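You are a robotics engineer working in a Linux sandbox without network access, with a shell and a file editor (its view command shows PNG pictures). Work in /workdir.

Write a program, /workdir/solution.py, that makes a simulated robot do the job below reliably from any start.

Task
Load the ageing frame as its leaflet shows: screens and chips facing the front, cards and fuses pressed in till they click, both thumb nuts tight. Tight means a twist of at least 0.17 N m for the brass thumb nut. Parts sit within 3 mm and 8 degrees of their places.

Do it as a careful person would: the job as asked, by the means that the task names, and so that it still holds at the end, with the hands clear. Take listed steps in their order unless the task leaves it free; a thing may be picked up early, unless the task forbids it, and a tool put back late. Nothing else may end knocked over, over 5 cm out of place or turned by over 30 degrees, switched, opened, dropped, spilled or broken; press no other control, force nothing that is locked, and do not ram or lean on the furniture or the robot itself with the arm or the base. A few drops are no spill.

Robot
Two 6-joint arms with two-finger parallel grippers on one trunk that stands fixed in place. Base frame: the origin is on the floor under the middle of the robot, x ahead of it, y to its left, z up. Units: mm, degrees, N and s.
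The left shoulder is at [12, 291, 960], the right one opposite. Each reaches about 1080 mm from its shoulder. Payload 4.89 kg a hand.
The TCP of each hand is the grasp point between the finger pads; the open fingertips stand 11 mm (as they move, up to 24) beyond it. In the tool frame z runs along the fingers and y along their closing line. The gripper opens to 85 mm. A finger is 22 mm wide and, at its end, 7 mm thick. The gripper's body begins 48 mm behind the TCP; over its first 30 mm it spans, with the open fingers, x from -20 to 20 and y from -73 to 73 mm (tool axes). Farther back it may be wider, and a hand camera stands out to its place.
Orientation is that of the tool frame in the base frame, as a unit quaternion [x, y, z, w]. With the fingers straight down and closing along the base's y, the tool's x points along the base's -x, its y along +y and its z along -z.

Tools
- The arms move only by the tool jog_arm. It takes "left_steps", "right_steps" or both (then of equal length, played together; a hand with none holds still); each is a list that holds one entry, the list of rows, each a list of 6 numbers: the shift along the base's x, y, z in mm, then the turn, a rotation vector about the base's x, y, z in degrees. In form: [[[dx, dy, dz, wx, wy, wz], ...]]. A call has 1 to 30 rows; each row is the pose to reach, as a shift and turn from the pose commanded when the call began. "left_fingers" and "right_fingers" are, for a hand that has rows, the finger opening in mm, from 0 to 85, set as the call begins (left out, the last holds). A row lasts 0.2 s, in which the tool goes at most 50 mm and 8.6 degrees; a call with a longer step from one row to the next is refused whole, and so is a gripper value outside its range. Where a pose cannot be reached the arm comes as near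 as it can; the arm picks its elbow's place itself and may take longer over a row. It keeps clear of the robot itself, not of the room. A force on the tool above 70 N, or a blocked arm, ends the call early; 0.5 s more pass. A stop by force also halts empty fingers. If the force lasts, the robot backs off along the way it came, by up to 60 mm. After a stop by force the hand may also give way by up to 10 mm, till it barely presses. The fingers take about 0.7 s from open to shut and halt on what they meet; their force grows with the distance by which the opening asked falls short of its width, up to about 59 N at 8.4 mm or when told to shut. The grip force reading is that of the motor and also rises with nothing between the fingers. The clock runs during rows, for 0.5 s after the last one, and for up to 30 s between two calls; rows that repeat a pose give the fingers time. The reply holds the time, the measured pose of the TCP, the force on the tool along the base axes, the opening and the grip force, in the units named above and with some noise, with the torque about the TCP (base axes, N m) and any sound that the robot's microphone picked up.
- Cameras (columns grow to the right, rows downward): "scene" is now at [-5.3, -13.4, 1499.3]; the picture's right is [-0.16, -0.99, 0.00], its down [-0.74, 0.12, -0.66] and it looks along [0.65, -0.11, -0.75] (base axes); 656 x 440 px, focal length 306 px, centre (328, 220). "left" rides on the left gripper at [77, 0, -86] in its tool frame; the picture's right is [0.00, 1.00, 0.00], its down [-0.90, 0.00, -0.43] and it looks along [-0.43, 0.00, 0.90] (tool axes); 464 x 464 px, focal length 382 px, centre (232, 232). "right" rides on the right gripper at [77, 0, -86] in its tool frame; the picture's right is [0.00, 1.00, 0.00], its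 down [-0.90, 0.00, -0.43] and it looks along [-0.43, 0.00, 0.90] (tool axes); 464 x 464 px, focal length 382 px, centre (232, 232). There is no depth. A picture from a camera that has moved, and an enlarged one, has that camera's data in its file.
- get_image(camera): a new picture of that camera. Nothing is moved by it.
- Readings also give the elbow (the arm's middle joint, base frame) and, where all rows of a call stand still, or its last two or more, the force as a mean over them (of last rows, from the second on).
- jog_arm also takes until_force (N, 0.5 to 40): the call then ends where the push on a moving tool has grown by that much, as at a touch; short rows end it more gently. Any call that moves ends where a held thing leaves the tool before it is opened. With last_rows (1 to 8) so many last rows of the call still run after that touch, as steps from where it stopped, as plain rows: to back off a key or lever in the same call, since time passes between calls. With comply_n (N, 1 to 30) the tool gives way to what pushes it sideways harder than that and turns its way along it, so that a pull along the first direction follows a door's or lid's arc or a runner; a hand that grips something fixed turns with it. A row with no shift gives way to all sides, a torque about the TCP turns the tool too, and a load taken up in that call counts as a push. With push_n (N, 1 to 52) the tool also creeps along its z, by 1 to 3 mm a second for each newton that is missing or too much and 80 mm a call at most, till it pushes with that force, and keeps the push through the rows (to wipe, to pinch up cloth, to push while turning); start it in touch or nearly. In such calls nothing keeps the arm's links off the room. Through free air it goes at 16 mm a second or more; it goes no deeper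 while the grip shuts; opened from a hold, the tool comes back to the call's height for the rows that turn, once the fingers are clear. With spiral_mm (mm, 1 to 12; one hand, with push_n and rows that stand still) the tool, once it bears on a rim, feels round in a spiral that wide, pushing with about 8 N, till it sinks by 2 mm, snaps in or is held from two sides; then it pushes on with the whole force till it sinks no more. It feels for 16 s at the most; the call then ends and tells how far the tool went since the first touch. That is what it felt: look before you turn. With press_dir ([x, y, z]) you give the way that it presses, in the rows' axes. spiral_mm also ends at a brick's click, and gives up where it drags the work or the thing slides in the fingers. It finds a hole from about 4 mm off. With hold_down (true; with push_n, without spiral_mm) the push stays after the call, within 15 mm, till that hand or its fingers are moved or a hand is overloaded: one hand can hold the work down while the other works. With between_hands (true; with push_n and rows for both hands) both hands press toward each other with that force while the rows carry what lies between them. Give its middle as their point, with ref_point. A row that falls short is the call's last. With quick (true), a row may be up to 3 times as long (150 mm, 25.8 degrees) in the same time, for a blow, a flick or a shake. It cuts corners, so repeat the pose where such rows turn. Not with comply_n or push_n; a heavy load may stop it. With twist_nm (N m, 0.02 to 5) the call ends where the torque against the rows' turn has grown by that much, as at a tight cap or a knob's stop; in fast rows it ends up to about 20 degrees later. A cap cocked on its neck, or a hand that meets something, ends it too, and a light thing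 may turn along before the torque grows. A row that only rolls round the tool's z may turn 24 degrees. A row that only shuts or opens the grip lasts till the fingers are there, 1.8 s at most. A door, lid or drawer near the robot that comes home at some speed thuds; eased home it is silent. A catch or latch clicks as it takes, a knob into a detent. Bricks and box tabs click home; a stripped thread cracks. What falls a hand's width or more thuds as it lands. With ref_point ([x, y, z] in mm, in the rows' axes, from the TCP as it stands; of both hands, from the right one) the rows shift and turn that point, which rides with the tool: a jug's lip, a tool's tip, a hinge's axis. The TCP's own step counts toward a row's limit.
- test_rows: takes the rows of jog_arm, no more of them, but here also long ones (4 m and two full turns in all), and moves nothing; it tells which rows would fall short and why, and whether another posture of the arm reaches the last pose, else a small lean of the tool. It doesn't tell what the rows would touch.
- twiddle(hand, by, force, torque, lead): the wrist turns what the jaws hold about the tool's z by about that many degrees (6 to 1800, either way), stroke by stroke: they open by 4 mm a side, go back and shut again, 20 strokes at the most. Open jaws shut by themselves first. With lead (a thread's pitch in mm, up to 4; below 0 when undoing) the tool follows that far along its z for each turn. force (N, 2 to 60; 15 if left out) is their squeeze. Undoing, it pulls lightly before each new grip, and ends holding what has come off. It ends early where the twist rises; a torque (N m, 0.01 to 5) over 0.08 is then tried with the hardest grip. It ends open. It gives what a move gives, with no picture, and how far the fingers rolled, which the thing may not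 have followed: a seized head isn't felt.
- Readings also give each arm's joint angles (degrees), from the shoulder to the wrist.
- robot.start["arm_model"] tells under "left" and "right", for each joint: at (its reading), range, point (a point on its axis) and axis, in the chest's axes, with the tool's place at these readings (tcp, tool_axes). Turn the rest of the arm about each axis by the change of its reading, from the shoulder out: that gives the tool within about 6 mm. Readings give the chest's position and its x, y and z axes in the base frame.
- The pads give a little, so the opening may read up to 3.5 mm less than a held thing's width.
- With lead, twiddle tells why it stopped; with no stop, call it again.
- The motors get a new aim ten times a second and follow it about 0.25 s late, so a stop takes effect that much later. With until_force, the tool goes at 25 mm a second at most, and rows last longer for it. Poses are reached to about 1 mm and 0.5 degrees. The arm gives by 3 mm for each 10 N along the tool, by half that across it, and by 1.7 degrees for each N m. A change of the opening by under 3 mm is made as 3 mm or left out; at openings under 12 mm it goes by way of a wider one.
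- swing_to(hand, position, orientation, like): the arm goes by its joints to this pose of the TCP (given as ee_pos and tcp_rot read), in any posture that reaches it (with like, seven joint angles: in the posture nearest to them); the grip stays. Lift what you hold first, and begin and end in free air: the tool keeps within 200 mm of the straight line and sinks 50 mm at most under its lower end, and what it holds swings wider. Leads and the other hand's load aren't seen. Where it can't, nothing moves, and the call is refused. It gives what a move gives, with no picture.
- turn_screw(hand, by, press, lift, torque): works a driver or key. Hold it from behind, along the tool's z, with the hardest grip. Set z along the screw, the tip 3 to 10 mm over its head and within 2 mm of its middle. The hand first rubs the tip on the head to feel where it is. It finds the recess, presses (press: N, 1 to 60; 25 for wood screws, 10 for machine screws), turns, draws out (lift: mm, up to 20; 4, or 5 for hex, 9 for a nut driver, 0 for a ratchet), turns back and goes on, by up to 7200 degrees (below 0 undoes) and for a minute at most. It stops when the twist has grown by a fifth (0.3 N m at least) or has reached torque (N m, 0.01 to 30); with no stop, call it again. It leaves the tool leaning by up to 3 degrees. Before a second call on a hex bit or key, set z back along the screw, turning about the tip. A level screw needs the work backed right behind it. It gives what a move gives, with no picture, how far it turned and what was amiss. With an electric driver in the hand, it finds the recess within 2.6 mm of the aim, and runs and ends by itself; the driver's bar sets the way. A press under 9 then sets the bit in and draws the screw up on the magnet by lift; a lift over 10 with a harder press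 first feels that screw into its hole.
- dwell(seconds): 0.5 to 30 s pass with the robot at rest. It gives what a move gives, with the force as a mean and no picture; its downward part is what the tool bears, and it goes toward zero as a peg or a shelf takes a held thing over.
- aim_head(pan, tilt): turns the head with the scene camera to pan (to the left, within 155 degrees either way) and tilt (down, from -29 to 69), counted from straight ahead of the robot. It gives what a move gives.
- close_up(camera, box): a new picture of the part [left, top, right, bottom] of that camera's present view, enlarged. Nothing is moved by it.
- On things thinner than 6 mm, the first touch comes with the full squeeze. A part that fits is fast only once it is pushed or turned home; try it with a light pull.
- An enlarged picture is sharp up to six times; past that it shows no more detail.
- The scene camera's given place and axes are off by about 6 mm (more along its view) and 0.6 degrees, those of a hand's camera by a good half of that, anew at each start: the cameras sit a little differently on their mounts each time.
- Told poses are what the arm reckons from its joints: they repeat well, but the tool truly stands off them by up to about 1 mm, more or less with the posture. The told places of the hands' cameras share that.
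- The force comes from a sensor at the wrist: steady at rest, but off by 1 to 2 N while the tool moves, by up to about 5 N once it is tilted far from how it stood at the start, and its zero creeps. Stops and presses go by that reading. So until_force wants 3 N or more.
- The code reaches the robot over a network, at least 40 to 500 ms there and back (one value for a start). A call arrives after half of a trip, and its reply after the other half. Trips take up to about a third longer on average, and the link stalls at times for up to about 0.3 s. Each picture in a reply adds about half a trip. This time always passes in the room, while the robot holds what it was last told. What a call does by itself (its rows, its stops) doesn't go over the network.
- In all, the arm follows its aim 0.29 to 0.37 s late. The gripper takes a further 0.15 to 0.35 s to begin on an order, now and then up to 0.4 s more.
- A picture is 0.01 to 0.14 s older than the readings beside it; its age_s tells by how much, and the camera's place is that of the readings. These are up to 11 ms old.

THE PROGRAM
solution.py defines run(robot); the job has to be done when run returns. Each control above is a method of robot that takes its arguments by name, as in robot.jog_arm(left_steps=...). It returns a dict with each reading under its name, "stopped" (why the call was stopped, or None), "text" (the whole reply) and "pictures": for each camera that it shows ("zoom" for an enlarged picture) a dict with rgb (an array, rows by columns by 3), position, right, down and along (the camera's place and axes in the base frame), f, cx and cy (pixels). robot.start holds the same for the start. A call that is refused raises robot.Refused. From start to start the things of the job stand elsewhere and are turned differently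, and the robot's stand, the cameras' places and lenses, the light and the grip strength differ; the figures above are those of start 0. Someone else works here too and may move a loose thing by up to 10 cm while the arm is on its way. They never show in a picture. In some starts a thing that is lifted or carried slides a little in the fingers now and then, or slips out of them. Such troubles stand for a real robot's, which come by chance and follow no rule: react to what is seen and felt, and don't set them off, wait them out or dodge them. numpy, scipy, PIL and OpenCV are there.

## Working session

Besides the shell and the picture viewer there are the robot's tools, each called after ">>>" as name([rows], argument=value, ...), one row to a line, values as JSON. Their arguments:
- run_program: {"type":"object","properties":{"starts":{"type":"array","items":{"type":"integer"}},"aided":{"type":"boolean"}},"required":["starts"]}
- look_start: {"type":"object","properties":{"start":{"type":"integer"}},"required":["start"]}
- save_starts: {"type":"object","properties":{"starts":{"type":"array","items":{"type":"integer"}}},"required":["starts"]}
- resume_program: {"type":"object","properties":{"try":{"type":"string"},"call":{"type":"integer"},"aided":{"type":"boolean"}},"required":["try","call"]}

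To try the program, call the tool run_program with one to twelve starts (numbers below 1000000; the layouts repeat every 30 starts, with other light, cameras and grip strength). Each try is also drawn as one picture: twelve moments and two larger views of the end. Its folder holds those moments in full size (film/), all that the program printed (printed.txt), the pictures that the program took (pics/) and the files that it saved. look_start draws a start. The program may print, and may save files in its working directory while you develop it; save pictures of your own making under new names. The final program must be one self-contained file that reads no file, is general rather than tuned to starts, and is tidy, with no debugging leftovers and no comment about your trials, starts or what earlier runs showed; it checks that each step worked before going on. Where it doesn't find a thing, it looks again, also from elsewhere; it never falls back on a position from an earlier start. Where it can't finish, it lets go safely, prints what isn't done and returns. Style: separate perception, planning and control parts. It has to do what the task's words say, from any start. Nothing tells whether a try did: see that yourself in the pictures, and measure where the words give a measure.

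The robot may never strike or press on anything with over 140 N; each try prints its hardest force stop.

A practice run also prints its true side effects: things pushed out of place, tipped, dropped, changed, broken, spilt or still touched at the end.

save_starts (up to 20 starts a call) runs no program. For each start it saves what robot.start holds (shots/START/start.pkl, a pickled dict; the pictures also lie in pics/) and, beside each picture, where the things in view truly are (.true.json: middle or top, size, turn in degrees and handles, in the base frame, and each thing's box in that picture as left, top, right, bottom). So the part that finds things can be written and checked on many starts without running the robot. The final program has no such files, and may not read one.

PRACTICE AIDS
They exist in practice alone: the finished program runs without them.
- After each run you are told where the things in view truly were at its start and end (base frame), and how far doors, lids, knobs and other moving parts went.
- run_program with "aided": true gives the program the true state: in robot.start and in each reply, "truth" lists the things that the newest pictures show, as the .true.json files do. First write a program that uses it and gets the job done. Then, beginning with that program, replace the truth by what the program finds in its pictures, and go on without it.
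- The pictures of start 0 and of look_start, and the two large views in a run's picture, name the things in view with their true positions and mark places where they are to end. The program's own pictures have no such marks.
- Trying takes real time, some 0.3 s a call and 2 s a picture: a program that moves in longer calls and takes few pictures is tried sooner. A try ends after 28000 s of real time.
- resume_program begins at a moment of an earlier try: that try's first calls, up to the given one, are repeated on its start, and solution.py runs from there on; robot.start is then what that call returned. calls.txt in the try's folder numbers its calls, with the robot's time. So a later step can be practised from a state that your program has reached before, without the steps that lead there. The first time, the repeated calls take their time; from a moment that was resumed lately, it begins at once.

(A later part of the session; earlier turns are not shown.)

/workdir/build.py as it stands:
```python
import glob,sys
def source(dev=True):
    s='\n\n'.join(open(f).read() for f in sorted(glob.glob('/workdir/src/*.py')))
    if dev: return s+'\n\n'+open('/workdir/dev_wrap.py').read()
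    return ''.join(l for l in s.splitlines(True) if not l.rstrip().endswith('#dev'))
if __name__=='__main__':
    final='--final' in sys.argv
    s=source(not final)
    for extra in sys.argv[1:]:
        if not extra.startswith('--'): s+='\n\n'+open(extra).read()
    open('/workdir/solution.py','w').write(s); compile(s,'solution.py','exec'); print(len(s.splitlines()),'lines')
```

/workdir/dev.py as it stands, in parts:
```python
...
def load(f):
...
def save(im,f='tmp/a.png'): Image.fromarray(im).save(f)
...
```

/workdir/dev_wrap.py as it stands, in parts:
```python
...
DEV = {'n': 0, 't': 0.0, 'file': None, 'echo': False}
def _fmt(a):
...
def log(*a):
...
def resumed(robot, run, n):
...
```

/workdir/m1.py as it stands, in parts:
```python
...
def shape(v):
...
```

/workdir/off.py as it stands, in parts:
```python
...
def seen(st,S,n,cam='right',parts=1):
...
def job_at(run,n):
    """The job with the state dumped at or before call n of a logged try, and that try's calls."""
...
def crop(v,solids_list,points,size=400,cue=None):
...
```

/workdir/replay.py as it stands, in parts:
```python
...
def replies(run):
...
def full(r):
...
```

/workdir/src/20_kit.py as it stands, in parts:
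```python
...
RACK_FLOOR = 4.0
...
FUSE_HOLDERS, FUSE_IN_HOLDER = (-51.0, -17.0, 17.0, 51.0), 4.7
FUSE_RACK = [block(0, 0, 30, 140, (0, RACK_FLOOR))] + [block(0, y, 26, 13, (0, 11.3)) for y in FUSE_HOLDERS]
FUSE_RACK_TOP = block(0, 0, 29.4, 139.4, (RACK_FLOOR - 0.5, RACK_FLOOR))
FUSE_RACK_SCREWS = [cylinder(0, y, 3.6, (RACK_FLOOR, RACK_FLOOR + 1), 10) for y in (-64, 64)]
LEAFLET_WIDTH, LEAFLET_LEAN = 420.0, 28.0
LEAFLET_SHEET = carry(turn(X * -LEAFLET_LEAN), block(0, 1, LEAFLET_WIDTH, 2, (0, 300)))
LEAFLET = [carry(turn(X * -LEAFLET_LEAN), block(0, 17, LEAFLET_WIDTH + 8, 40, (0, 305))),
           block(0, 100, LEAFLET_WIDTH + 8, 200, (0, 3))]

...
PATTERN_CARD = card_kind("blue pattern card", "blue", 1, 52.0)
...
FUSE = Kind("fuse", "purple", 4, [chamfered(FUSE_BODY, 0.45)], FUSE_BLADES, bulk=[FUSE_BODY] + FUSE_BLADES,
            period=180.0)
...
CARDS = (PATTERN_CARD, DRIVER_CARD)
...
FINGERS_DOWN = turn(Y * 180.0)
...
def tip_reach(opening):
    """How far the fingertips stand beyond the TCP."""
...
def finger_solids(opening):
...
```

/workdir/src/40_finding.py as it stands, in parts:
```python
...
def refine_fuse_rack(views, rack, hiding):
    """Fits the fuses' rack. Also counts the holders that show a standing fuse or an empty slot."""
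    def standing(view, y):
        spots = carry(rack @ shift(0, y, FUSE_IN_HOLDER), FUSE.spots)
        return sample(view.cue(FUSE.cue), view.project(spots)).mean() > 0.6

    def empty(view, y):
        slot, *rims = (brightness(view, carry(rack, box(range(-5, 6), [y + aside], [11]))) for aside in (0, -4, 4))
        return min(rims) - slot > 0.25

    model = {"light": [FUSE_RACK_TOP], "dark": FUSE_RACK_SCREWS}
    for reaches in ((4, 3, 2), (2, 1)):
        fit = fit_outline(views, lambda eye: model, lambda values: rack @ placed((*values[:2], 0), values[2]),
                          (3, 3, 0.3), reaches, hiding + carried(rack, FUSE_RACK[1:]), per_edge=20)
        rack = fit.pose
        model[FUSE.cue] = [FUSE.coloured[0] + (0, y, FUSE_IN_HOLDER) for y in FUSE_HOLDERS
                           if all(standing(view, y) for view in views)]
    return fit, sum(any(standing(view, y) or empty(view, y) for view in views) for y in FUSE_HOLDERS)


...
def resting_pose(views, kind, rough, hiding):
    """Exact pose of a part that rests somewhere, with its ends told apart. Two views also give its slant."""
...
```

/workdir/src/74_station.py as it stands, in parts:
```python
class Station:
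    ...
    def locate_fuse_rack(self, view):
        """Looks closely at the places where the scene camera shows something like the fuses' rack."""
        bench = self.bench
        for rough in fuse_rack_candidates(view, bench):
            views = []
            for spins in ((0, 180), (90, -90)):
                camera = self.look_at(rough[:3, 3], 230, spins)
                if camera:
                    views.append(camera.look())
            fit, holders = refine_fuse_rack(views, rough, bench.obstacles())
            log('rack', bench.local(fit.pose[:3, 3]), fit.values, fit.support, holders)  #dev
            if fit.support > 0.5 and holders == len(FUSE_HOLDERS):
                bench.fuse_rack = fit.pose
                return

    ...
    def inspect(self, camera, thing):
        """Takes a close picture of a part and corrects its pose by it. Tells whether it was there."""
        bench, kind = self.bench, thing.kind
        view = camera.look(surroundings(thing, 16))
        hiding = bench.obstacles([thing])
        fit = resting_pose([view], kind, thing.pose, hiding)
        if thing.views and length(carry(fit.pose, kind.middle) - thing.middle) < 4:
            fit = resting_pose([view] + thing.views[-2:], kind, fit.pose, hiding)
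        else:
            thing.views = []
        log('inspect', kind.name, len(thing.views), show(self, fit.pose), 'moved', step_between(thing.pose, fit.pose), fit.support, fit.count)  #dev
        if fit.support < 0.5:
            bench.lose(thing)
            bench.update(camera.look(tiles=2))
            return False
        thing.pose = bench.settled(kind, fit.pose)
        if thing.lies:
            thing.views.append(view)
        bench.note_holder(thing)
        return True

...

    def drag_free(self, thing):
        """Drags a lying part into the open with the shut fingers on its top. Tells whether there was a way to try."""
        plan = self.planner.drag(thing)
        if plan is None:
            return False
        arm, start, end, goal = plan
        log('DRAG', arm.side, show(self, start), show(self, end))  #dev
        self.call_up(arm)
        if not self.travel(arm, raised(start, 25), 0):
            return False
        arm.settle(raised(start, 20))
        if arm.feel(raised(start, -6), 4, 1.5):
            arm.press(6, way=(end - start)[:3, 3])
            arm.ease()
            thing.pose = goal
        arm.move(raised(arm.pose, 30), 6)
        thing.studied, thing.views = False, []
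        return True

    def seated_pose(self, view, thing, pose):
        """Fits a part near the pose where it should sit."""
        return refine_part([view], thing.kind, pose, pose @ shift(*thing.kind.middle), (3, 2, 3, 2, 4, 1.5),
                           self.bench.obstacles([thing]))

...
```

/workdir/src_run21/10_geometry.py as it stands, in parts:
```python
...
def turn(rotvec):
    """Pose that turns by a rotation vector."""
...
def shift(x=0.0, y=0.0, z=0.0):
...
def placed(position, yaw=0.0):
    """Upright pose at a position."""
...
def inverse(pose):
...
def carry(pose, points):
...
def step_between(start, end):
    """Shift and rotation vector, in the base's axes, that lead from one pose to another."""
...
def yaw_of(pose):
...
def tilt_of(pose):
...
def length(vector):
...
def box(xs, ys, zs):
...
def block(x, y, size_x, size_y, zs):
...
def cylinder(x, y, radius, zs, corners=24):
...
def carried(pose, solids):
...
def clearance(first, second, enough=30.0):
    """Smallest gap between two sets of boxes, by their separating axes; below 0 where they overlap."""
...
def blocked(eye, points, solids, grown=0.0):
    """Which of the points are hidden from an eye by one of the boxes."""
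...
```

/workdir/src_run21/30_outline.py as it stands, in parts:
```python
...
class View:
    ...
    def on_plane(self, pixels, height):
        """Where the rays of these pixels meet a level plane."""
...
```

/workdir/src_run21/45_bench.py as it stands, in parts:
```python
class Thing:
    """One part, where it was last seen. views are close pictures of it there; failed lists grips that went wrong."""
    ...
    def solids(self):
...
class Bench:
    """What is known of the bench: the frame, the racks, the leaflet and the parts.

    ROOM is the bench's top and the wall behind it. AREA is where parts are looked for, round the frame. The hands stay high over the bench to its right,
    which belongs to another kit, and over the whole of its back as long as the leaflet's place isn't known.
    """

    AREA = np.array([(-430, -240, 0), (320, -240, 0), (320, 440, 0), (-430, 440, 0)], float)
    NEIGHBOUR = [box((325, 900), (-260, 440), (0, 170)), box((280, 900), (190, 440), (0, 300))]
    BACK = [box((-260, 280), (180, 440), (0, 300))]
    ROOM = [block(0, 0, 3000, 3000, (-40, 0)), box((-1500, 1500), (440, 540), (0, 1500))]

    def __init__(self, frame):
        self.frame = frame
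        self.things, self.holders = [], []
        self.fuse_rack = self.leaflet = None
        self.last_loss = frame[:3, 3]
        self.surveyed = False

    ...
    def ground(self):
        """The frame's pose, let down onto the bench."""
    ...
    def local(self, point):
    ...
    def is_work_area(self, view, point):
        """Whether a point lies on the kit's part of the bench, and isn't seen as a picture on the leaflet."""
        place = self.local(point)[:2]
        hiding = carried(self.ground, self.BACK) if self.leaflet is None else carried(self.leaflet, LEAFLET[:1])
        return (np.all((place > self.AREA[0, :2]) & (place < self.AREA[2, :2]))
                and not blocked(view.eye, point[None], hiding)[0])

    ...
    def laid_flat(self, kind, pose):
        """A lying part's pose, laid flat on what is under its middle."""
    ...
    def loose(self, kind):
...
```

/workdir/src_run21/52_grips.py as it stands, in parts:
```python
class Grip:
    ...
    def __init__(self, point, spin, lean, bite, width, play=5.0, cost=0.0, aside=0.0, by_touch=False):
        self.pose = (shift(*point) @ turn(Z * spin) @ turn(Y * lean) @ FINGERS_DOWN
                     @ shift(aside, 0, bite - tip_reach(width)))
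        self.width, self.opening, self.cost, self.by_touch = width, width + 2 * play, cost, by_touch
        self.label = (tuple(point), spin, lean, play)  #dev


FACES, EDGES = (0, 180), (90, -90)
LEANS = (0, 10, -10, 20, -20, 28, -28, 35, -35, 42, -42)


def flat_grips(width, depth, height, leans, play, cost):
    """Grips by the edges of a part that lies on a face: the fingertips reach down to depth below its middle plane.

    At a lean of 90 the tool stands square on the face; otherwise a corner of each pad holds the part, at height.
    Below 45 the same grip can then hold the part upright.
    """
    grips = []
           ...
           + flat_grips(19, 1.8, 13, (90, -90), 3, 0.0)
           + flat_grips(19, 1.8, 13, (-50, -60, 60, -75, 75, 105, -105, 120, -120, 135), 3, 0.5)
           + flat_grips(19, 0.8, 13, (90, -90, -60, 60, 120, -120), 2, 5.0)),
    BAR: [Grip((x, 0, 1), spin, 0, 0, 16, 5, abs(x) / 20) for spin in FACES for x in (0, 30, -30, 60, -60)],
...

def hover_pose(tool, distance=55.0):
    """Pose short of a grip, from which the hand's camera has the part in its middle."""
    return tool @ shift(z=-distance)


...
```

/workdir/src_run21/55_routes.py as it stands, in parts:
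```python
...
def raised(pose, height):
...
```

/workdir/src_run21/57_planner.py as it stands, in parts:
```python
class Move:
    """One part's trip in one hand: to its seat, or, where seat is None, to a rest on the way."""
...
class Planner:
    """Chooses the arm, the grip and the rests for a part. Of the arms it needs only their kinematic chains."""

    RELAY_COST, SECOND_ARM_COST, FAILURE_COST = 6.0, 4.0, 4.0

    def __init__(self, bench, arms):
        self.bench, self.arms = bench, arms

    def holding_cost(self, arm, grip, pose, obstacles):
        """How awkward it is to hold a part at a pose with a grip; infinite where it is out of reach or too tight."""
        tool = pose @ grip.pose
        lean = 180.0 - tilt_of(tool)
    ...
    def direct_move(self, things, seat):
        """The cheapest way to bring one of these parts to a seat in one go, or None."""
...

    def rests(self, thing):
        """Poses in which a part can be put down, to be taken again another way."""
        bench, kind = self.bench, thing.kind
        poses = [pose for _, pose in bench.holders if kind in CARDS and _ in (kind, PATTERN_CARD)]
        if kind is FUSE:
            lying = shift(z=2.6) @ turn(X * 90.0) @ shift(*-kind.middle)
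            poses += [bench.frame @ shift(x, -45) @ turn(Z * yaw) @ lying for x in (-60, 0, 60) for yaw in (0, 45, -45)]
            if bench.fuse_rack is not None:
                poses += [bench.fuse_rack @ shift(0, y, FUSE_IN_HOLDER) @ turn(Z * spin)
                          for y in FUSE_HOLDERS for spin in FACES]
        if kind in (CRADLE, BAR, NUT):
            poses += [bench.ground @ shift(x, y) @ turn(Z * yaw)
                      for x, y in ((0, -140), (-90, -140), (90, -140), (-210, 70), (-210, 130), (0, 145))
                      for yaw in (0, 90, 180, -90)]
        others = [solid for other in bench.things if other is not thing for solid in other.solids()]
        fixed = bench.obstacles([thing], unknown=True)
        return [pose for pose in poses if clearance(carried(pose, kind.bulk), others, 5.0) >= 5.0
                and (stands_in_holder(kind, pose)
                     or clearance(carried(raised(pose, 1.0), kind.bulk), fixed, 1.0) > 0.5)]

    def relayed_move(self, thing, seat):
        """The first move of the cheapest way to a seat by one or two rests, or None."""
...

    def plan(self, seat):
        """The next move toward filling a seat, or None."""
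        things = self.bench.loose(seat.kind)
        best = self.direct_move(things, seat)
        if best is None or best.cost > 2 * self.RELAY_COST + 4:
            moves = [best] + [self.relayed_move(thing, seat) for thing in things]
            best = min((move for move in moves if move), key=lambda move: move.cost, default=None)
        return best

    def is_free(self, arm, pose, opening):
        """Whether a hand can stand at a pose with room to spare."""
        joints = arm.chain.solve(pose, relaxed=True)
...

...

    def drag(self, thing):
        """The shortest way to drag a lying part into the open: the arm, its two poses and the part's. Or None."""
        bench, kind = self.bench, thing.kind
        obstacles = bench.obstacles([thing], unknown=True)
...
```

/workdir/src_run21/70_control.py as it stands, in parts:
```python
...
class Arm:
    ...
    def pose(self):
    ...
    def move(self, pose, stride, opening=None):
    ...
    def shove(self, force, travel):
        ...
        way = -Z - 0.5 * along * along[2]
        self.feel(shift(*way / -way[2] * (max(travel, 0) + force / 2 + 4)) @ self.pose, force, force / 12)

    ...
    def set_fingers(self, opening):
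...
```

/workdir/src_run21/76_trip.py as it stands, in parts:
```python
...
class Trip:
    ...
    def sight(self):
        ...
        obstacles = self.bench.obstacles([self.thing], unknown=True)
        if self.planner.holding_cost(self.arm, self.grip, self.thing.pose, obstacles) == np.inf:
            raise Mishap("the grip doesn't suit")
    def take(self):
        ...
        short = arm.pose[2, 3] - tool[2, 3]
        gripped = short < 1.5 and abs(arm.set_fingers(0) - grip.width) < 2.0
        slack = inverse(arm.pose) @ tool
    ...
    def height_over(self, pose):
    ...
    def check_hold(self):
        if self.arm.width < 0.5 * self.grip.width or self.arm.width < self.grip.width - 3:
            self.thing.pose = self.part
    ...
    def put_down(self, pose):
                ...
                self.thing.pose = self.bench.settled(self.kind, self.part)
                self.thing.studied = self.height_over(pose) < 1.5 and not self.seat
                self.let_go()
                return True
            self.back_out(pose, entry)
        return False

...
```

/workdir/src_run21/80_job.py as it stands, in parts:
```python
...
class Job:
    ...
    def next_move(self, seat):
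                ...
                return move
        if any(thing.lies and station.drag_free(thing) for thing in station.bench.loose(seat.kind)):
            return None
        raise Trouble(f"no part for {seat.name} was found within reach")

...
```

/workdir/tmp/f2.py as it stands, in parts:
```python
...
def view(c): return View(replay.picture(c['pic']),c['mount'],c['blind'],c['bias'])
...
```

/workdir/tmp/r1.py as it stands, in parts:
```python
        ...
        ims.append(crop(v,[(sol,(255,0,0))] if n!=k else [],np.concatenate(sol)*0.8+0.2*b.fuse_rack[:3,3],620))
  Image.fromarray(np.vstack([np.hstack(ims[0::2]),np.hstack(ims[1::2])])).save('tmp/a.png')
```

```bash
cd /workdir && cat > tmp/ed.py <<'E'
def sub(f,a,b,n=1):
    f='/workdir/src/'+f if not f.startswith('/') else f
    s=open(f).read(); assert s.count(a)>=1,(f,a); assert n==0 or s.count(a)==1,('many',f,a); open(f,'w').write(s.replace(a,b))
def cut(f,a,b,new=''):
    """replaces from a up to (not including) b; b None = end of file"""
    f='/workdir/src/'+f
    s=open(f).read(); i=s.index(a); j=len(s) if b is None else s.index(b,i+1); open(f,'w').write(s[:i]+new+s[j:])
E
python3 - <<'E'
exec(open('/workdir/tmp/ed.py').read())
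sub('74_station.py','if fit.support > 0.5 and holders == len(FUSE_HOLDERS):','if fit.support + 0.1 * holders > 1.0:')
# grips
sub('52_grips.py','''        self.width, self.opening, self.cost, self.by_touch = width, width + 2 * play, cost, by_touch
        self.label = (tuple(point), spin, lean, play)  #dev
''','''        self.width, self.opening, self.cost, self.by_touch = width, width + 2 * play, cost, by_touch
        self.least_width = max(width / 2, width - 3)
        self.label = (tuple(point), spin, lean, play)  #dev


class Pinch:
    """A makeshift grip that only serves to lift a part out of a tight spot. The part may turn in it."""

    by_touch, least_width = True, 3.0

    def __init__(self, pose, width, opening, cost):
        self.pose, self.width, self.opening, self.cost = pose, width, opening, cost
        self.label = ('pinch', width, opening, cost)  #dev
''')
sub('52_grips.py','''           + flat_grips(19, 1.8, 13, (-50, -60, 60, -75, 75, 105, -105, 120, -120, 135), 3, 0.5)
           + flat_grips(19, 0.8, 13, (90, -90, -60, 60, 120, -120), 2, 5.0)),''','''           + flat_grips(19, 1.8, 13, (-50, -60, 60, -75, 75, 105, -105, 120, -120, 135), 3, 0.5)),''')
sub('52_grips.py','''def hover_pose(''','''def squeeze(points):
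    """How the pads would close on a part, which is given as points from the middle of the fingertips, in the tool's axes.

    Gives the middle and the width of what they hold, the opening that it needs, and the risk that it escapes; or None.
    """
    held, rims, passed = (points[(abs(points[:, 0]) < 11 - inset) & (points[:, 2] < -inset)] for inset in (1.8, 0, -1.5))
    if len(held) < 0.15 * len(points):
        return None
    low, high = held[:, 1].min(), held[:, 1].max()
    first, second = held[held[:, 1] < low + 0.6][:, ::2], held[held[:, 1] > high - 0.6][:, ::2]
    skew = np.linalg.norm(first[:, None] - second, axis=2).min() / (high - low)
    wedge = (np.ptp(rims[:, 1]) - (high - low)) / 1.8
    if skew > 0.3 or wedge > 0.5:
        return None
    middle = (low + high) / 2
    risk = 10 * skew + 4 * wedge + 4 / np.sqrt(min(len(first), len(second))) + 3 * (1 - len(held) / len(points))
    return middle, np.ptp(rims[:, 1]), 2 * (np.abs(passed[:, 1] - middle).max() + 2.5), risk


def pinches(thing, floor, obstacles):
    """Makeshift grips on a small part that lies on or near a floor, for which the fingers have room; the safest first."""
    body = np.concatenate([box(*(np.linspace(low, high, int(high - low) + 2) for low, high in zip(solid.min(0), solid.max(0))))
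                           for solid in thing.kind.bulk])
    body = carry(thing.pose, body)
    near = [solid for solid in obstacles if clearance([solid], thing.solids(), 45.0) < 45.0]
    found = []
    for yaw, lean, roll in itertools.product(range(0, 180, 10), (0, 25, -25, 45, -45), (0, 12, -12)):
        lowest = 11 * np.sin(np.radians(abs(lean))) + 20 * np.sin(np.radians(abs(roll)))
        for aside, height in itertools.product(np.arange(-14, 15, 2.0), np.arange(0.5, 6, 1.0)):
            tips = (placed((*thing.middle[:2], floor), yaw) @ shift(aside, 0, lowest + height)
                    @ turn(Y * lean) @ turn(X * roll) @ FINGERS_DOWN)
            hold = squeeze(carry(inverse(tips), body))
            if hold:
                middle, width, opening, risk = hold
                tool = tips @ shift(0, middle, -tip_reach(width))
                found.append((risk + abs(lean) / 30 + abs(roll) / 20, tool, width, opening))
    for risk, tool, width, opening in sorted(found, key=lambda each: each[0]):
        fingers = finger_solids(width) + finger_solids(opening)
        if all(clearance(carried(raised(tool, rise), fingers), near, 2.0) > 0.3 + rise for rise in (0.9, 0.0)):
            for spin in FACES:
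                yield Pinch(inverse(thing.pose) @ tool @ turn(Z * spin), width, opening, risk)


def hover_pose(''')
cut('57_planner.py','    def plan(self, seat):','    def is_free','''    def makeshift_move(self, thing):
        """A move that lifts a lying fuse out of a tight spot, in any grip that holds, and lays it down in the open."""
        bench = self.bench
        obstacles = bench.obstacles([thing], unknown=True)
        offers = (pinch for pinch in pinches(thing, bench.height, obstacles)
                  if all(length(step_between(pinch.pose, other.pose) * (1, 1, 1, 0.2, 0.2, 0.2)) > 4 for other in thing.failed))
        moves = []
        for pinch, arm in itertools.product(itertools.islice(offers, 40), self.arms):
            cost = pinch.cost + self.holding_cost(arm, pinch, thing.pose, obstacles) / 4 + self.arms.index(arm)
            lowest = np.concatenate(thing.solids() + carried(thing.pose @ pinch.pose, finger_solids(pinch.opening)))[:, 2].min()
            for spot, yaw in itertools.product(self.open_spots(), (0, 60, -60)) if cost < np.inf else ():
                target = spot @ placed(0.5 * Z, yaw - yaw_of(spot)) @ shift(*-thing.middle[:2], -lowest) @ thing.pose
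                if (clearance(carried(target, thing.kind.bulk), obstacles, 1.0) > 0.3
                        and self.holding_cost(arm, pinch, target, obstacles) < np.inf):
                    moves.append(Move(thing, arm, pinch, target, None, cost))
                    break
        return min(moves, key=lambda move: move.cost, default=None)

    def plan(self, seat):
        """The next move toward filling a seat, or None."""
        things = self.bench.loose(seat.kind)
        best = self.direct_move(things, seat)
        if best is None or best.cost > 2 * self.RELAY_COST + 4:
            moves = [best] + [self.relayed_move(thing, seat) for thing in things]
            best = min((move for move in moves if move), key=lambda move: move.cost, default=None)
        if seat.kind is FUSE and (best is None or best.cost > self.MAKESHIFT_COST):
            moves = (self.makeshift_move(thing) for thing in things if thing.lies and thing.studied)
            best = next((move for move in moves if move), best)
        return best

''')
sub('57_planner.py','RELAY_COST, SECOND_ARM_COST, FAILURE_COST = 6.0, 4.0, 4.0','RELAY_COST, SECOND_ARM_COST, FAILURE_COST, MAKESHIFT_COST = 6.0, 4.0, 4.0, 36.0')
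cut('57_planner.py','\n    def drag(self, thing):',None)
sub('57_planner.py','''    def rests(self, thing):''','''    def open_spots(self):
        """Places where a fuse can be laid down with room all round: on the frame, or else in front of it."""
        bench = self.bench
        spots = ([bench.frame @ shift(x, -45) for x in (60, -60, 0)]
                 + [bench.ground @ shift(x, -145) for x in (90, 30, -30, -90)])
        parts = [solid for thing in bench.things for solid in thing.solids()]
        return [spot for spot in spots if clearance([carry(spot, block(0, 0, 50, 36, (0, 9)))], parts) > 0][:3]

    def rests(self, thing):''')
sub('57_planner.py','''poses += [bench.frame @ shift(x, -45) @ turn(Z * yaw) @ lying for x in (-60, 0, 60) for yaw in (0, 45, -45)]''','''poses += [spot @ turn(Z * yaw) @ lying for spot in self.open_spots() for yaw in (0, 45, -45)]''')
sub('57_planner.py','''poses = [pose for _, pose in bench.holders if kind in CARDS and _ in (kind, PATTERN_CARD)]''','''poses = [pose for held, pose in bench.holders if kind in CARDS and held in (kind, PATTERN_CARD)]''')
cut('74_station.py','    def drag_free','    def seated_pose')
sub('80_job.py','''        if any(thing.lies and station.drag_free(thing) for thing in station.bench.loose(seat.kind)):
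            return None
''','')
# trip
sub('76_trip.py','''        if self.planner.holding_cost(self.arm, self.grip, self.thing.pose, obstacles) == np.inf:''','''        pose = raised(self.thing.pose, 0.8 * self.grip.by_touch)
        if self.planner.holding_cost(self.arm, self.grip, pose, obstacles) == np.inf:''')
sub('76_trip.py','gripped = short < 1.5 and abs(arm.set_fingers(0) - grip.width) < 2.0','gripped = short < 1.5 and grip.least_width < arm.set_fingers(0) < grip.width + 2.0')
sub('76_trip.py','if self.arm.width < 0.5 * self.grip.width or self.arm.width < self.grip.width - 3:','if self.arm.width < self.grip.least_width:')
sub('76_trip.py','''                self.thing.studied = self.height_over(pose) < 1.5 and not self.seat
''','''                self.thing.studied = self.height_over(pose) < 1.5 and not self.seat
                if isinstance(self.grip, Pinch):
                    self.thing.pose, self.thing.studied = self.bench.laid_flat(self.kind, self.part), False
                self.thing.failed = []
''')
sub('70_control.py','force, force / 12)','force, force / 16)')
# bench
cut('45_bench.py','    ROOM is the bench','    BACK =','''    ROOM is the bench's top and the wall behind it. AREA is where parts are looked for, round the frame. The hands
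    stay clear of the kit that stands to its right, and of the bench's back as long as the leaflet's place isn't known.
    """

    AREA = np.array([(-430, -240, 0), (390, -240, 0), (390, 440, 0), (-430, 440, 0)], float)
    NEIGHBOUR = [box((330, 900), (-35, 440), (0, 25)), box((340, 900), (-22, 40), (0, 175)),
                 box((520, 900), (-260, 440), (0, 175)), box((280, 900), (190, 440), (0, 300))]
''')
sub('45_bench.py','''                and not blocked(view.eye, point[None], hiding)[0])''','''                and not blocked(view.eye, point[None], hiding + carried(self.ground, self.NEIGHBOUR[:2]))[0])''')
cut('74_station.py','''        if thing.views and length(carry(fit.pose''','''        log('inspect\'''','''        together = None
        if thing.views and fit.support > 0.4 and length(carry(fit.pose, kind.middle) - thing.middle) < 4:
            together = resting_pose([view] + thing.views[-2:], kind, fit.pose, hiding)
        if together and together.support > 0.8 * fit.support:
            fit = together
        elif thing.views:
            thing.views, thing.studied = [], False
''')
E
cat > tmp/p1.py <<'E'
exec(open('off.py').read())
import time
from PIL import Image
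ims=[]
for run,n in (('21:3',273),('21:3',294),('21:11',200),('21:15',217),('21:2',223),('19:1',246),('19:10',270),('19:13',225),('21:8',286)):
    job,st,S=job_at(run,n); b=st.bench
    b.fuse_rack=b.ground@shift(200,-88)
    for t in b.loose(FUSE):
        if not t.lies: continue
        t0=time.time(); r=st.planner.relayed_move(t,job.seats[8]); t1=time.time()
        m=st.planner.makeshift_move(t)
        print(run,n,b.local(t.middle).round(),'relay',r and round(r.cost,1),'pinch',m and _fmt((m.arm.side,m.grip.label,m.cost,180-tilt_of(t.pose@m.grip.pose))),f'{t1-t0:.1f} {time.time()-t1:.1f}s')
        if m:
            im=np.full((400,400,3),255,np.uint8); c=b.local(t.middle)
            def draw(sols,col):
                for s in sols:
                    p=(b.local(s)-c)[:,:2]*(5,-5)+200
                    cv2.polylines(im,[cv2.convexHull(np.clip(p,-3000,3000).astype(np.int32))],True,col,1,cv2.LINE_AA)
            draw(b.obstacles([t]),(0,0,0)); draw(t.solids(),(160,0,200))
            tool=t.pose@m.grip.pose; tip=tip_reach(m.grip.width)
            draw(carried(tool,[box((-11,11),(s*m.grip.opening/2,s*(m.grip.opening/2+7.5)),(tip-3,tip)) for s in (-1,1)]),(255,0,0))
            cv2.putText(im,f"{run} {n} z{(carry(tool,Z*tip)[2]-b.height):.1f} {_fmt(tool[2,:2].round(2))}",(2,14),0,.5,(0,0,255),1)
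            ims.append(im)
while len(ims)%4: ims.append(ims[0]*0)
Image.fromarray(np.vstack([np.hstack(ims[i:i+4]) for i in range(0,len(ims),4)])).save('tmp/a.png')
E
python3 tmp/p1.py
```

```text
21:3 273 [220. -82. -23.] relay None pinch None 3.8 4.6s
21:3 294 [226. -83. -24.] relay None pinch (right, (pinch, 23.05, 31.19, 4.92), 5.10, 0.00) 3.9 4.0s
21:11 200 [181. -81. -22.] relay None pinch (right, (pinch, 20.39, 27.36, 3.67), 3.69, 0.00) 3.1 5.5s
21:11 200 [ 191. -160.  -23.] relay None pinch (right, (pinch, 19.39, 24.42, 3.61), 3.76, 0.00) 3.1 5.2s
21:15 217 [177. -64. -24.] relay None pinch (right, (pinch, 22.76, 28.07, 3.42), 3.44, 0.00) 4.0 4.9s
21:2 223 [ 219. -148.  -22.] relay None pinch (right, (pinch, 25.52, 30.52, 3.77), 3.99, 0.00) 3.9 5.3s
19:1 246 [217. -85. -23.] relay None pinch (right, (pinch, 20.41, 26.68, 5.07), 5.50, 0.00) 3.6 4.3s
19:10 270 [ 181. -123.  -23.] relay 24.5 pinch (right, (pinch, 19.24, 24.45, 3.91), 3.94, 0.00) 3.3 4.9s
19:13 225 [ 189. -119.  -21.] relay 27.6 pinch None 4.4 5.7s
21:8 286 [300. -42. -25.] relay 17.0 pinch None 4.7 3.7s
```

View /workdir/tmp/a.png

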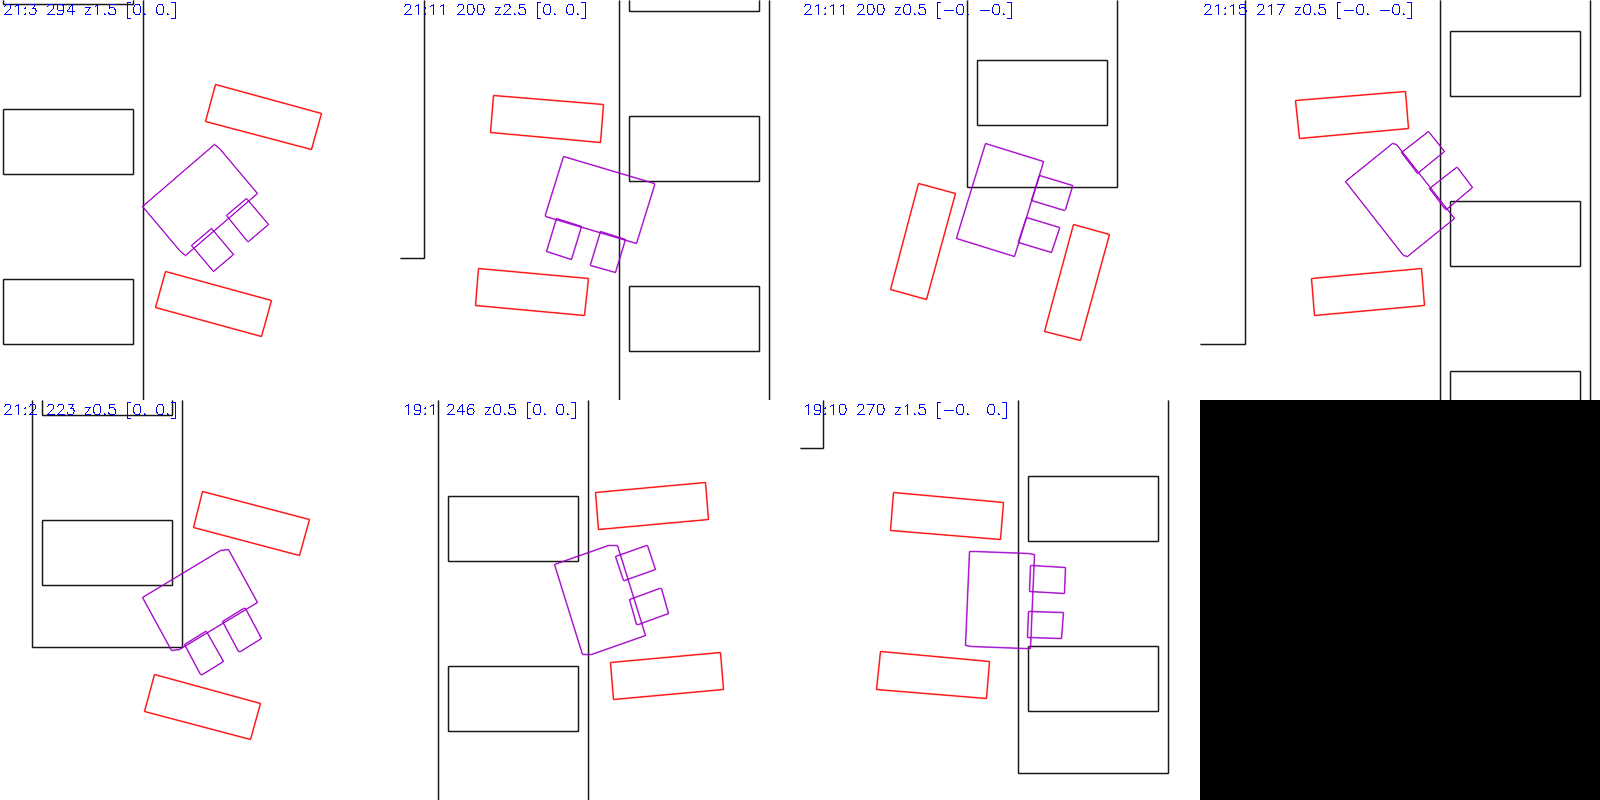

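```bash
cd /workdir && cat > tmp/r4.py <<'E'
__name__='x'
exec(open('tmp/r1.py').read())
DEV['echo']=False
from PIL import Image
ims=[]
for run,ns,y in (('21:3',(271,273,292,294),17),('21:11',(194,196,221,223),17),('21:2',(221,223,297,299),-51)):
    job,st,S=job_at(run,ns[0]); b=st.bench
    rack=b.ground@shift(200,-88)
    for n in ns:
        v=seen(st,S,n)
        sol=carried(rack,[block(0,yy,24,11.5,(4,11)) for yy in FUSE_HOLDERS]+[FUSE_RACK[0]])
        t=[t for t in b.loose(FUSE) if t.lies][0]
        im=crop(v,[(sol,(255,0,0))],v.on_plane(np.array([[70,70],[394,394]]),745),440)
        ims.append(im)
Image.fromarray(np.vstack([np.hstack(ims[i:i+4]) for i in range(0,len(ims),4)])).save('tmp/a.png')
E
python3 tmp/r4.py
```

```text
(no output)
```

View /workdir/tmp/a.png

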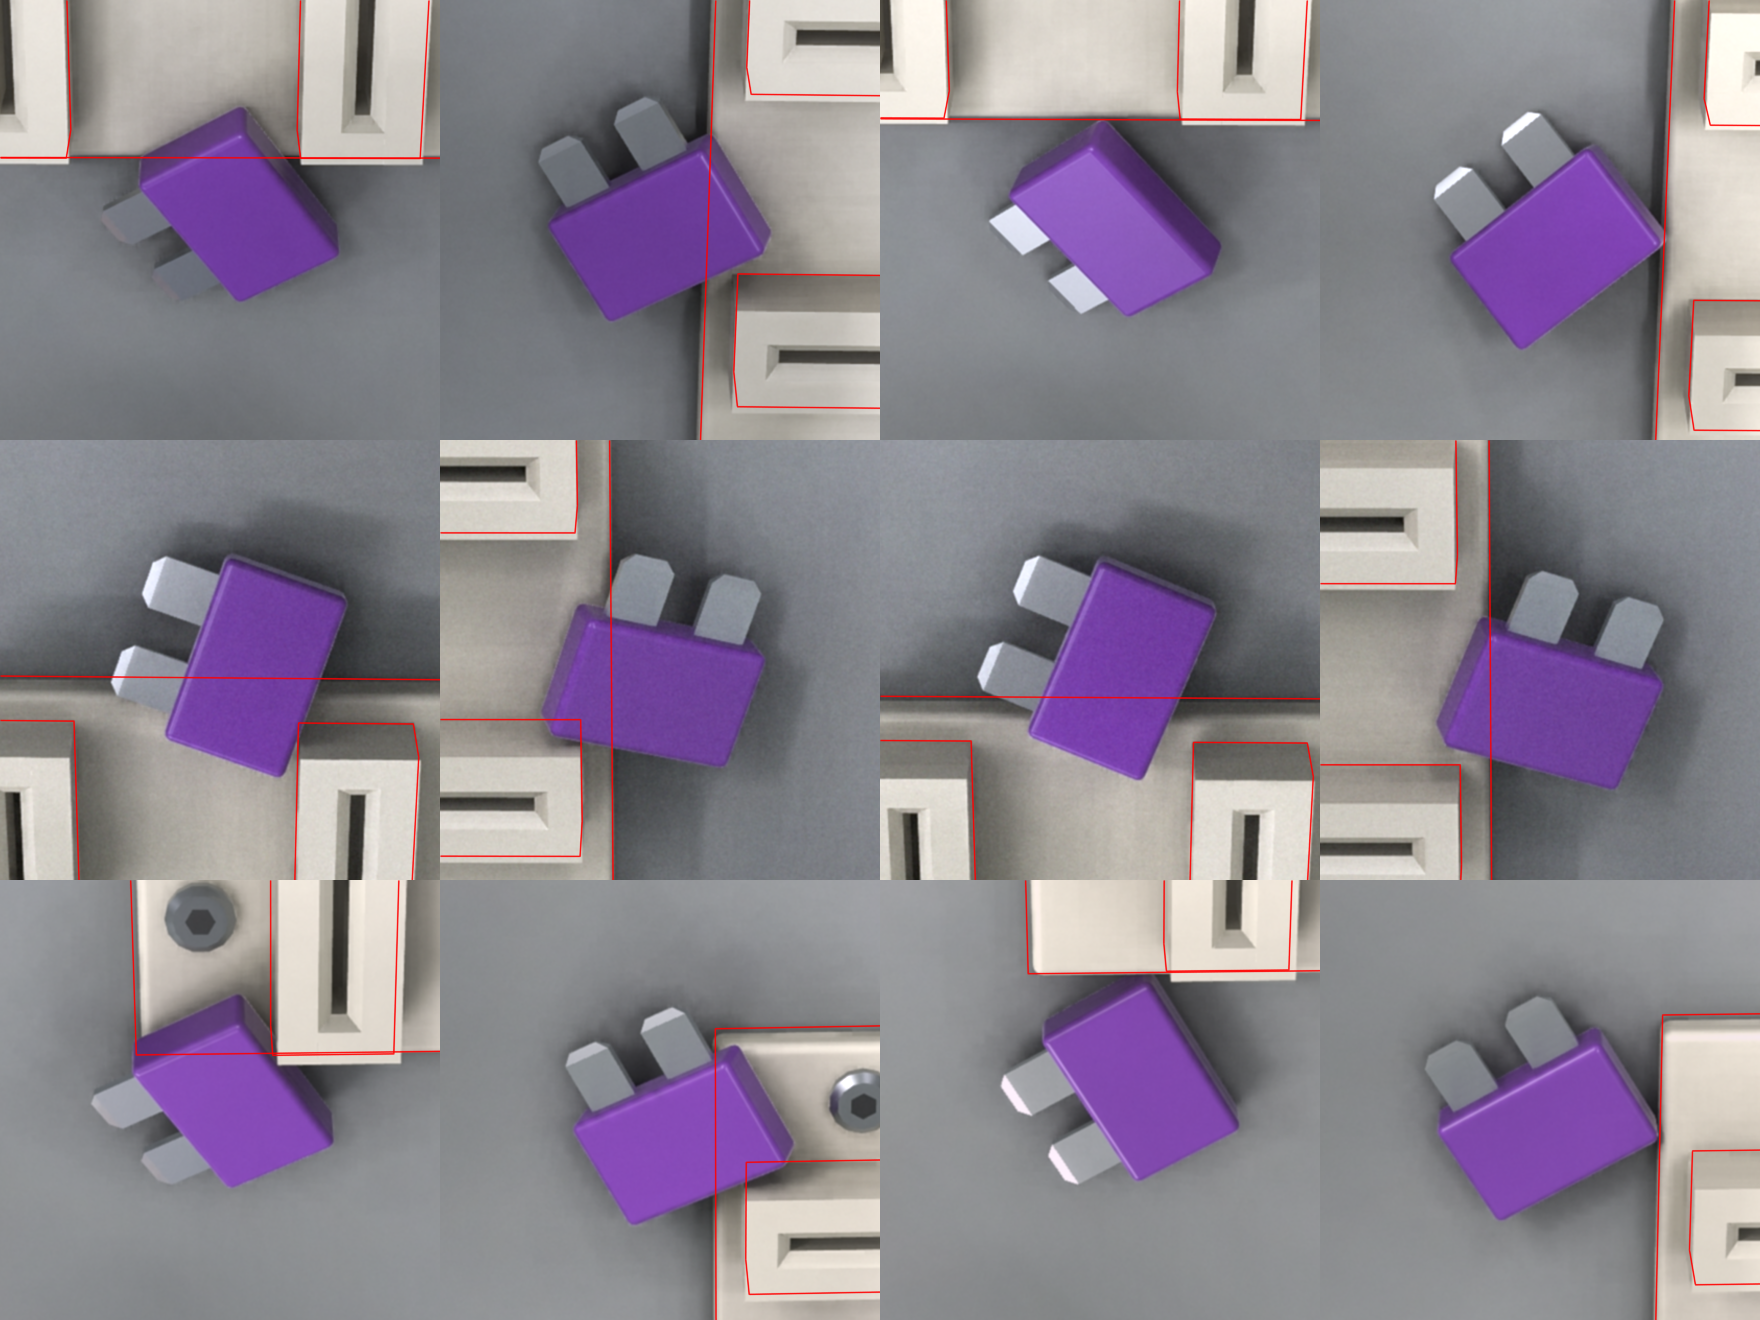

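```bash
cd /workdir && python3 - <<'E'
exec(open('/workdir/tmp/ed.py').read())
cut('20_kit.py','FUSE_RACK = [','LEAFLET_WIDTH,','''FUSE_RACK_TOP = block(0, 0, 29.4, 139.4, (RACK_FLOOR - 0.5, RACK_FLOOR))
FUSE_RACK_HOLDERS = [block(0, y, 24, 11.5, (0, 11.7)) for y in FUSE_HOLDERS]
FUSE_RACK_SCREWS = [cylinder(0, y, 3.6, (RACK_FLOOR, RACK_FLOOR + 1), 10) for y in (-64, 64)]
FUSE_RACK = ([block(0, 0, 30, 140, (0, RACK_FLOOR))] + FUSE_RACK_HOLDERS
             + [block(0, y, 6, 6, (0, RACK_FLOOR + 1.5)) for y in (-64, 64)])
''')
sub('40_finding.py','hiding + carried(rack, FUSE_RACK[1:])','hiding + carried(rack, FUSE_RACK_HOLDERS)')
cut('52_grips.py','def pinches(','def hover_pose','''def pinches(thing, floor, obstacles):
    """Makeshift grips on a small part that lies on or near a floor: the safest for each attitude of the tool."""
    body = np.concatenate([box(*(np.linspace(low, high, int(high - low) + 2) for low, high in zip(solid.min(0), solid.max(0))))
                           for solid in thing.kind.bulk])
    body = carry(thing.pose, body)
    near = [solid for solid in obstacles if clearance([solid], thing.solids(), 45.0) < 45.0]
    found = []
    for yaw, lean, roll in itertools.product(range(0, 180, 10), (0, 25, -25, 45, -45), (0, 12, -12)):
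        lowest = 11 * np.sin(np.radians(abs(lean))) + 20 * np.sin(np.radians(abs(roll)))
        attitude, holds = turn(Y * lean) @ turn(X * roll) @ FINGERS_DOWN, []
        for aside, height in itertools.product(np.arange(-14, 15, 1.5), np.arange(0.5, 6, 1.0)):
            tips = placed((*thing.middle[:2], floor), yaw) @ shift(aside, 0, lowest + height) @ attitude
            hold = squeeze(carry(inverse(tips), body))
            if hold:
                risk, middle, width, opening = hold
                holds.append((risk + (height + abs(lean) / 3 + abs(roll) / 2) / 10,
                              tips @ shift(0, middle, -tip_reach(width)), width, opening))
        for risk, tool, width, opening in sorted(holds, key=lambda hold: hold[0]):
            fingers = finger_solids(width) + finger_solids(opening)
            if all(clearance(carried(raised(tool, rise), fingers), near, 2.0) > 0.3 + rise for rise in (0.9, 0.0)):
                found += [Pinch(inverse(thing.pose) @ tool @ turn(Z * spin), width, opening, risk) for spin in FACES]
                break
    return sorted(found, key=lambda pinch: pinch.cost)


''')
sub('52_grips.py','''    Gives the middle and the width of what they hold, the opening that it needs, and the risk that it escapes; or None.''','''    Gives the risk that it escapes, the middle and the width of what they hold, and the opening that it needs; or None.''')
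sub('52_grips.py','return middle, np.ptp(rims[:, 1]), 2 * (np.abs(passed[:, 1] - middle).max() + 2.5), risk','return risk, middle, np.ptp(rims[:, 1]), 2 * (np.abs(passed[:, 1] - middle).max() + 2.5)')
sub('57_planner.py','itertools.islice(offers, 40)','itertools.islice(offers, 60)')
E
cat > tmp/p2.py <<'E'
exec(open('off.py').read())
import time,sys
from PIL import Image
DEV['echo']=False
job,st,S=job_at(sys.argv[1],int(sys.argv[2])); b=st.bench
b.fuse_rack=b.ground@shift(200,-88)
b.things=[t for t in b.things if t.fitted or t.kind is not FUSE]
sol=[b.local(s)+(0,0,28) for s in b.obstacles()]
sol=[s for s in sol if s.max(0)[2]<40 and s.max(0)[2]>1 and s.max(0)[0]>140]
def H(p):
    h=np.zeros(p.shape[:-1])
    for s in sol:
        lo,hi=s.min(0),s.max(0)
        h=np.where((p[...,0]>lo[0])&(p[...,0]<hi[0])&(p[...,1]>lo[1])&(p[...,1]<hi[1]),np.maximum(h,hi[2]),h)
    return h
body=np.concatenate([box(np.linspace(s.min(0)[0],s.max(0)[0],14),[s.min(0)[1]],np.linspace(s.min(0)[2],s.max(0)[2],9)) for s in FUSE.bulk])-(0,0,12)
tilts=[turn((a,c,0)) for a in range(-36,37,2) for c in range(-36,37,2)]
TR=np.array([t[:3,:3] for t in tilts])
rng=np.random.default_rng(int(sys.argv[3])); out=[]; ims=[]
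while len(out)<int(sys.argv[4]):
    u,v,yaw=rng.uniform(157,232),rng.uniform(-172,-5),rng.uniform(0,360)
    R0=(turn(Z*yaw)@turn(X*90))[:3,:3]
    P=(body@R0.T)@TR.transpose(0,2,1)+(u,v,0)
    z=(H(P)-P[...,2]).max(1); k=z.argmin()
    if z[k]>7.5 or tilt_of(tilts[k])>32: continue
    pose=b.ground@shift(u,v,z[k])@tilts[k]@turn(Z*yaw)@turn(X*90)@shift(0,0,-12)
    t=Thing(FUSE,pose); t.studied=True; b.things.append(t)
    obs=b.obstacles([t],unknown=True)
    ok=any(st.planner.holding_cost(a,g,pose,obs)<np.inf for a,g,_ in st.planner.holds(t))
    m=None if ok else st.planner.makeshift_move(t)
    out.append('grip' if ok else 'pinch' if m else 'NONE')
    if not ok: print(round(u),round(v),round(yaw),round(tilt_of(tilts[k])),round(z[k],1),m and _fmt((m.grip.label[1:],round(180-tilt_of(pose@m.grip.pose)))),flush=True)
    b.things.remove(t)
print({k:out.count(k) for k in set(out)})
E
(python3 tmp/p2.py 21:15 217 1 45 > tmp/o1.txt &  python3 tmp/p2.py 21:3 273 2 45 > tmp/o2.txt; wait); paste tmp/o1.txt tmp/o2.txt | column -t -s$'\t'
```

```text
bash: column: command not found
```

```bash
cd /workdir && paste -d'|' tmp/o1.txt tmp/o2.txt
```

```text
195 -13 52 16 5.6 ((25.39, 30.40, 5.08), 25)|177 -122 293 10 4.7 ((22.90, 28.14, 3.15), 0)
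228 -120 152 0 2.6 ((19.45, 24.71, 4.15), 0)|204 -10 246 12 5.0 ((19.39, 24.44, 4.04), 0)
159 -46 194 0 2.6 ((19.42, 24.50, 3.23), 0)|181 -18 170 16 5.2 ((20.53, 28.06, 4.15), 0)
178 -91 353 14 4.9 ((19.42, 24.58, 3.08), 0)|219 -89 249 20 5.2 ((21.00, 27.55, 4.75), 0)
229 -51 195 0 2.6 ((19.14, 24.15, 3.08), 0)|182 -85 78 22 7.4 ((21.43, 27.87, 6.34), 0)
178 -145 349 2 7.0 ((25.30, 30.30, 4.06), 0)|186 -9 213 9 3.8 ((20.28, 26.19, 5.44), 25)
160 -84 165 0 2.6 ((19.21, 24.21, 2.86), 0)|170 -142 217 0 2.6 ((22.49, 28.00, 3.37), 0)
162 -65 307 0 2.6 ((25.33, 30.33, 4.58), 0)|164 -97 176 0 2.6 ((19.33, 24.33, 2.71), 0)
195 -87 271 0 6.6 None|195 -11 82 16 5.3 ((19.39, 24.49, 4.46), 12)
168 -35 246 0 2.6 ((22.53, 28.29, 3.31), 0)|161 -107 132 0 2.6 ((20.03, 25.03, 3.03), 0)
222 -26 170 14 4.9 ((19.98, 25.43, 3.25), 0)|196 -171 53 6 3.4 ((19.55, 24.73, 3.40), 0)
178 -171 232 0 2.6 ((19.82, 24.82, 2.77), 0)|161 -9 221 0 2.6 ((25.28, 30.28, 4.64), 0)
229 -147 174 0 2.6 ((19.50, 24.52, 2.76), 0)|187 -9 218 17 4.7 ((19.49, 24.75, 3.87), 0)
224 -101 212 12 4.8 ((25.36, 30.37, 3.37), 0)|230 -165 318 0 2.6 ((19.87, 24.87, 2.86), 0)
159 -60 331 0 2.6 ((25.18, 30.18, 5.00), 0)|157 -21 242 0 2.6 ((19.37, 24.60, 3.71), 0)
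219 -24 238 18 5.4 ((24.91, 29.91, 5.26), 0)|172 -129 168 0 2.6 ((19.70, 24.95, 3.35), 0)
219 -162 297 14 5.1 ((19.64, 24.75, 2.39), 0)|218 -152 348 18 5.7 ((19.94, 26.06, 3.35), 0)
165 -66 137 0 2.6 ((25.33, 30.33, 4.47), 0)|228 -131 231 0 2.6 ((19.30, 24.73, 4.21), 0)
181 -120 208 14 5.6 ((21.93, 29.13, 5.96), 0)|184 -56 31 20 6.4 None
194 -10 103 12 4.8 ((19.55, 24.74, 4.20), 25)|168 -107 205 0 2.6 ((22.56, 27.56, 3.47), 0)
167 -135 202 0 2.6 ((19.85, 24.85, 2.97), 0)|228 -146 186 0 2.6 ((19.50, 24.50, 2.71), 0)
222 -50 217 14 5.1 ((25.43, 30.43, 3.80), 0)|212 -20 97 0 6.6 ((22.49, 28.92, 3.71), 0)
163 -11 194 0 2.6 ((19.27, 24.28, 2.73), 0)|213 -165 252 14 5.1 ((25.54, 30.54, 3.13), 0)
169 -87 52 0 2.6 ((22.86, 27.86, 4.37), 0)|178 -91 321 13 5.1 ((22.78, 28.62, 9.63), 25)
{'NONE': 1, 'pinch': 23, 'grip': 21}|175 -94 128 15 4.5 ((22.86, 30.80, 5.03), 0)
|{'NONE': 1, 'grip': 20, 'pinch': 24}
```

```bash
cd /workdir && python3 - <<'E'
exec(open('/workdir/tmp/ed.py').read())
sub('52_grips.py','if len(held) < 0.15 * len(points):','if len(held) < 0.03 * len(points):')
sub('52_grips.py','''    skew = np.linalg.norm(first[:, None] - second, axis=2).min() / (high - low)''','''    skew = np.linalg.norm(first[:, None] - second, axis=2).min() / max(high - low, 1.0)''')
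sub('52_grips.py','if skew > 0.3 or wedge > 0.5:','if skew > 0.5 or wedge > 1.0 or high - low < 4:')
sub('52_grips.py','(0, 25, -25, 45, -45), (0, 12, -12)','(0, 20, -20, 40, -40), (0, 12, -12)')
E
cat > tmp/res.py <<'E'
def which(robot, cands):
    import glob
    best = []
    for run, n in cands:
        r, _, s = run.partition(':')
        with open(glob.glob(f'/workdir/runs/{int(r):03d}_start{s}')[0] + '/replies.pkl', 'rb') as f:
            while True:
                k, _, _, rep = pickle.load(f)
                if k == n: break
        best.append((abs(rep['time_s'] - robot.start['time_s']) / 10 + length(np.subtract(rep['right_ee_pos'], robot.start['right_ee_pos'])), run, n))
    return min(best)[1:]
def run(robot):
    run, n = which(robot, CANDS)
    job = resumed(robot, run, n)
    b = job.station.bench
    b.fuse_rack = b.ground @ shift(200, -88)
    for t in b.loose(FUSE): t.studied = False
    job.seats = job.seats[:UPTO]
    job.ROUNDS = 1
    try: job.run()
    except (Trouble, robot.Refused) as trouble: log('STOPPED', str(trouble))
CANDS = [('21:3', 273), ('21:11', 200), ('21:15', 217), ('21:2', 223), ('19:1', 246), ('21:8', 286)]
UPTO = 9
E
python3 build.py tmp/res.py; sed -i 's/while len(out)<int(sys.argv\[4\]):/for u,v,yaw in ((195,-87,271),(184,-56,31),(200,-88,90),(200,-88,0),(200,-54,45),(205,-120,10)):/; s/^    u,v,yaw=rng.*$//' tmp/p2.py; python3 tmp/p2.py 21:15 217 1 45
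```

```text
2237 lines
195 -87 271 0 6.6 None
184 -56 31 20 6.4 ((19.52, 24.67, 5.85), 23)
200 -88 90 0 6.6 None
{'pinch': 1, 'NONE': 2}
```

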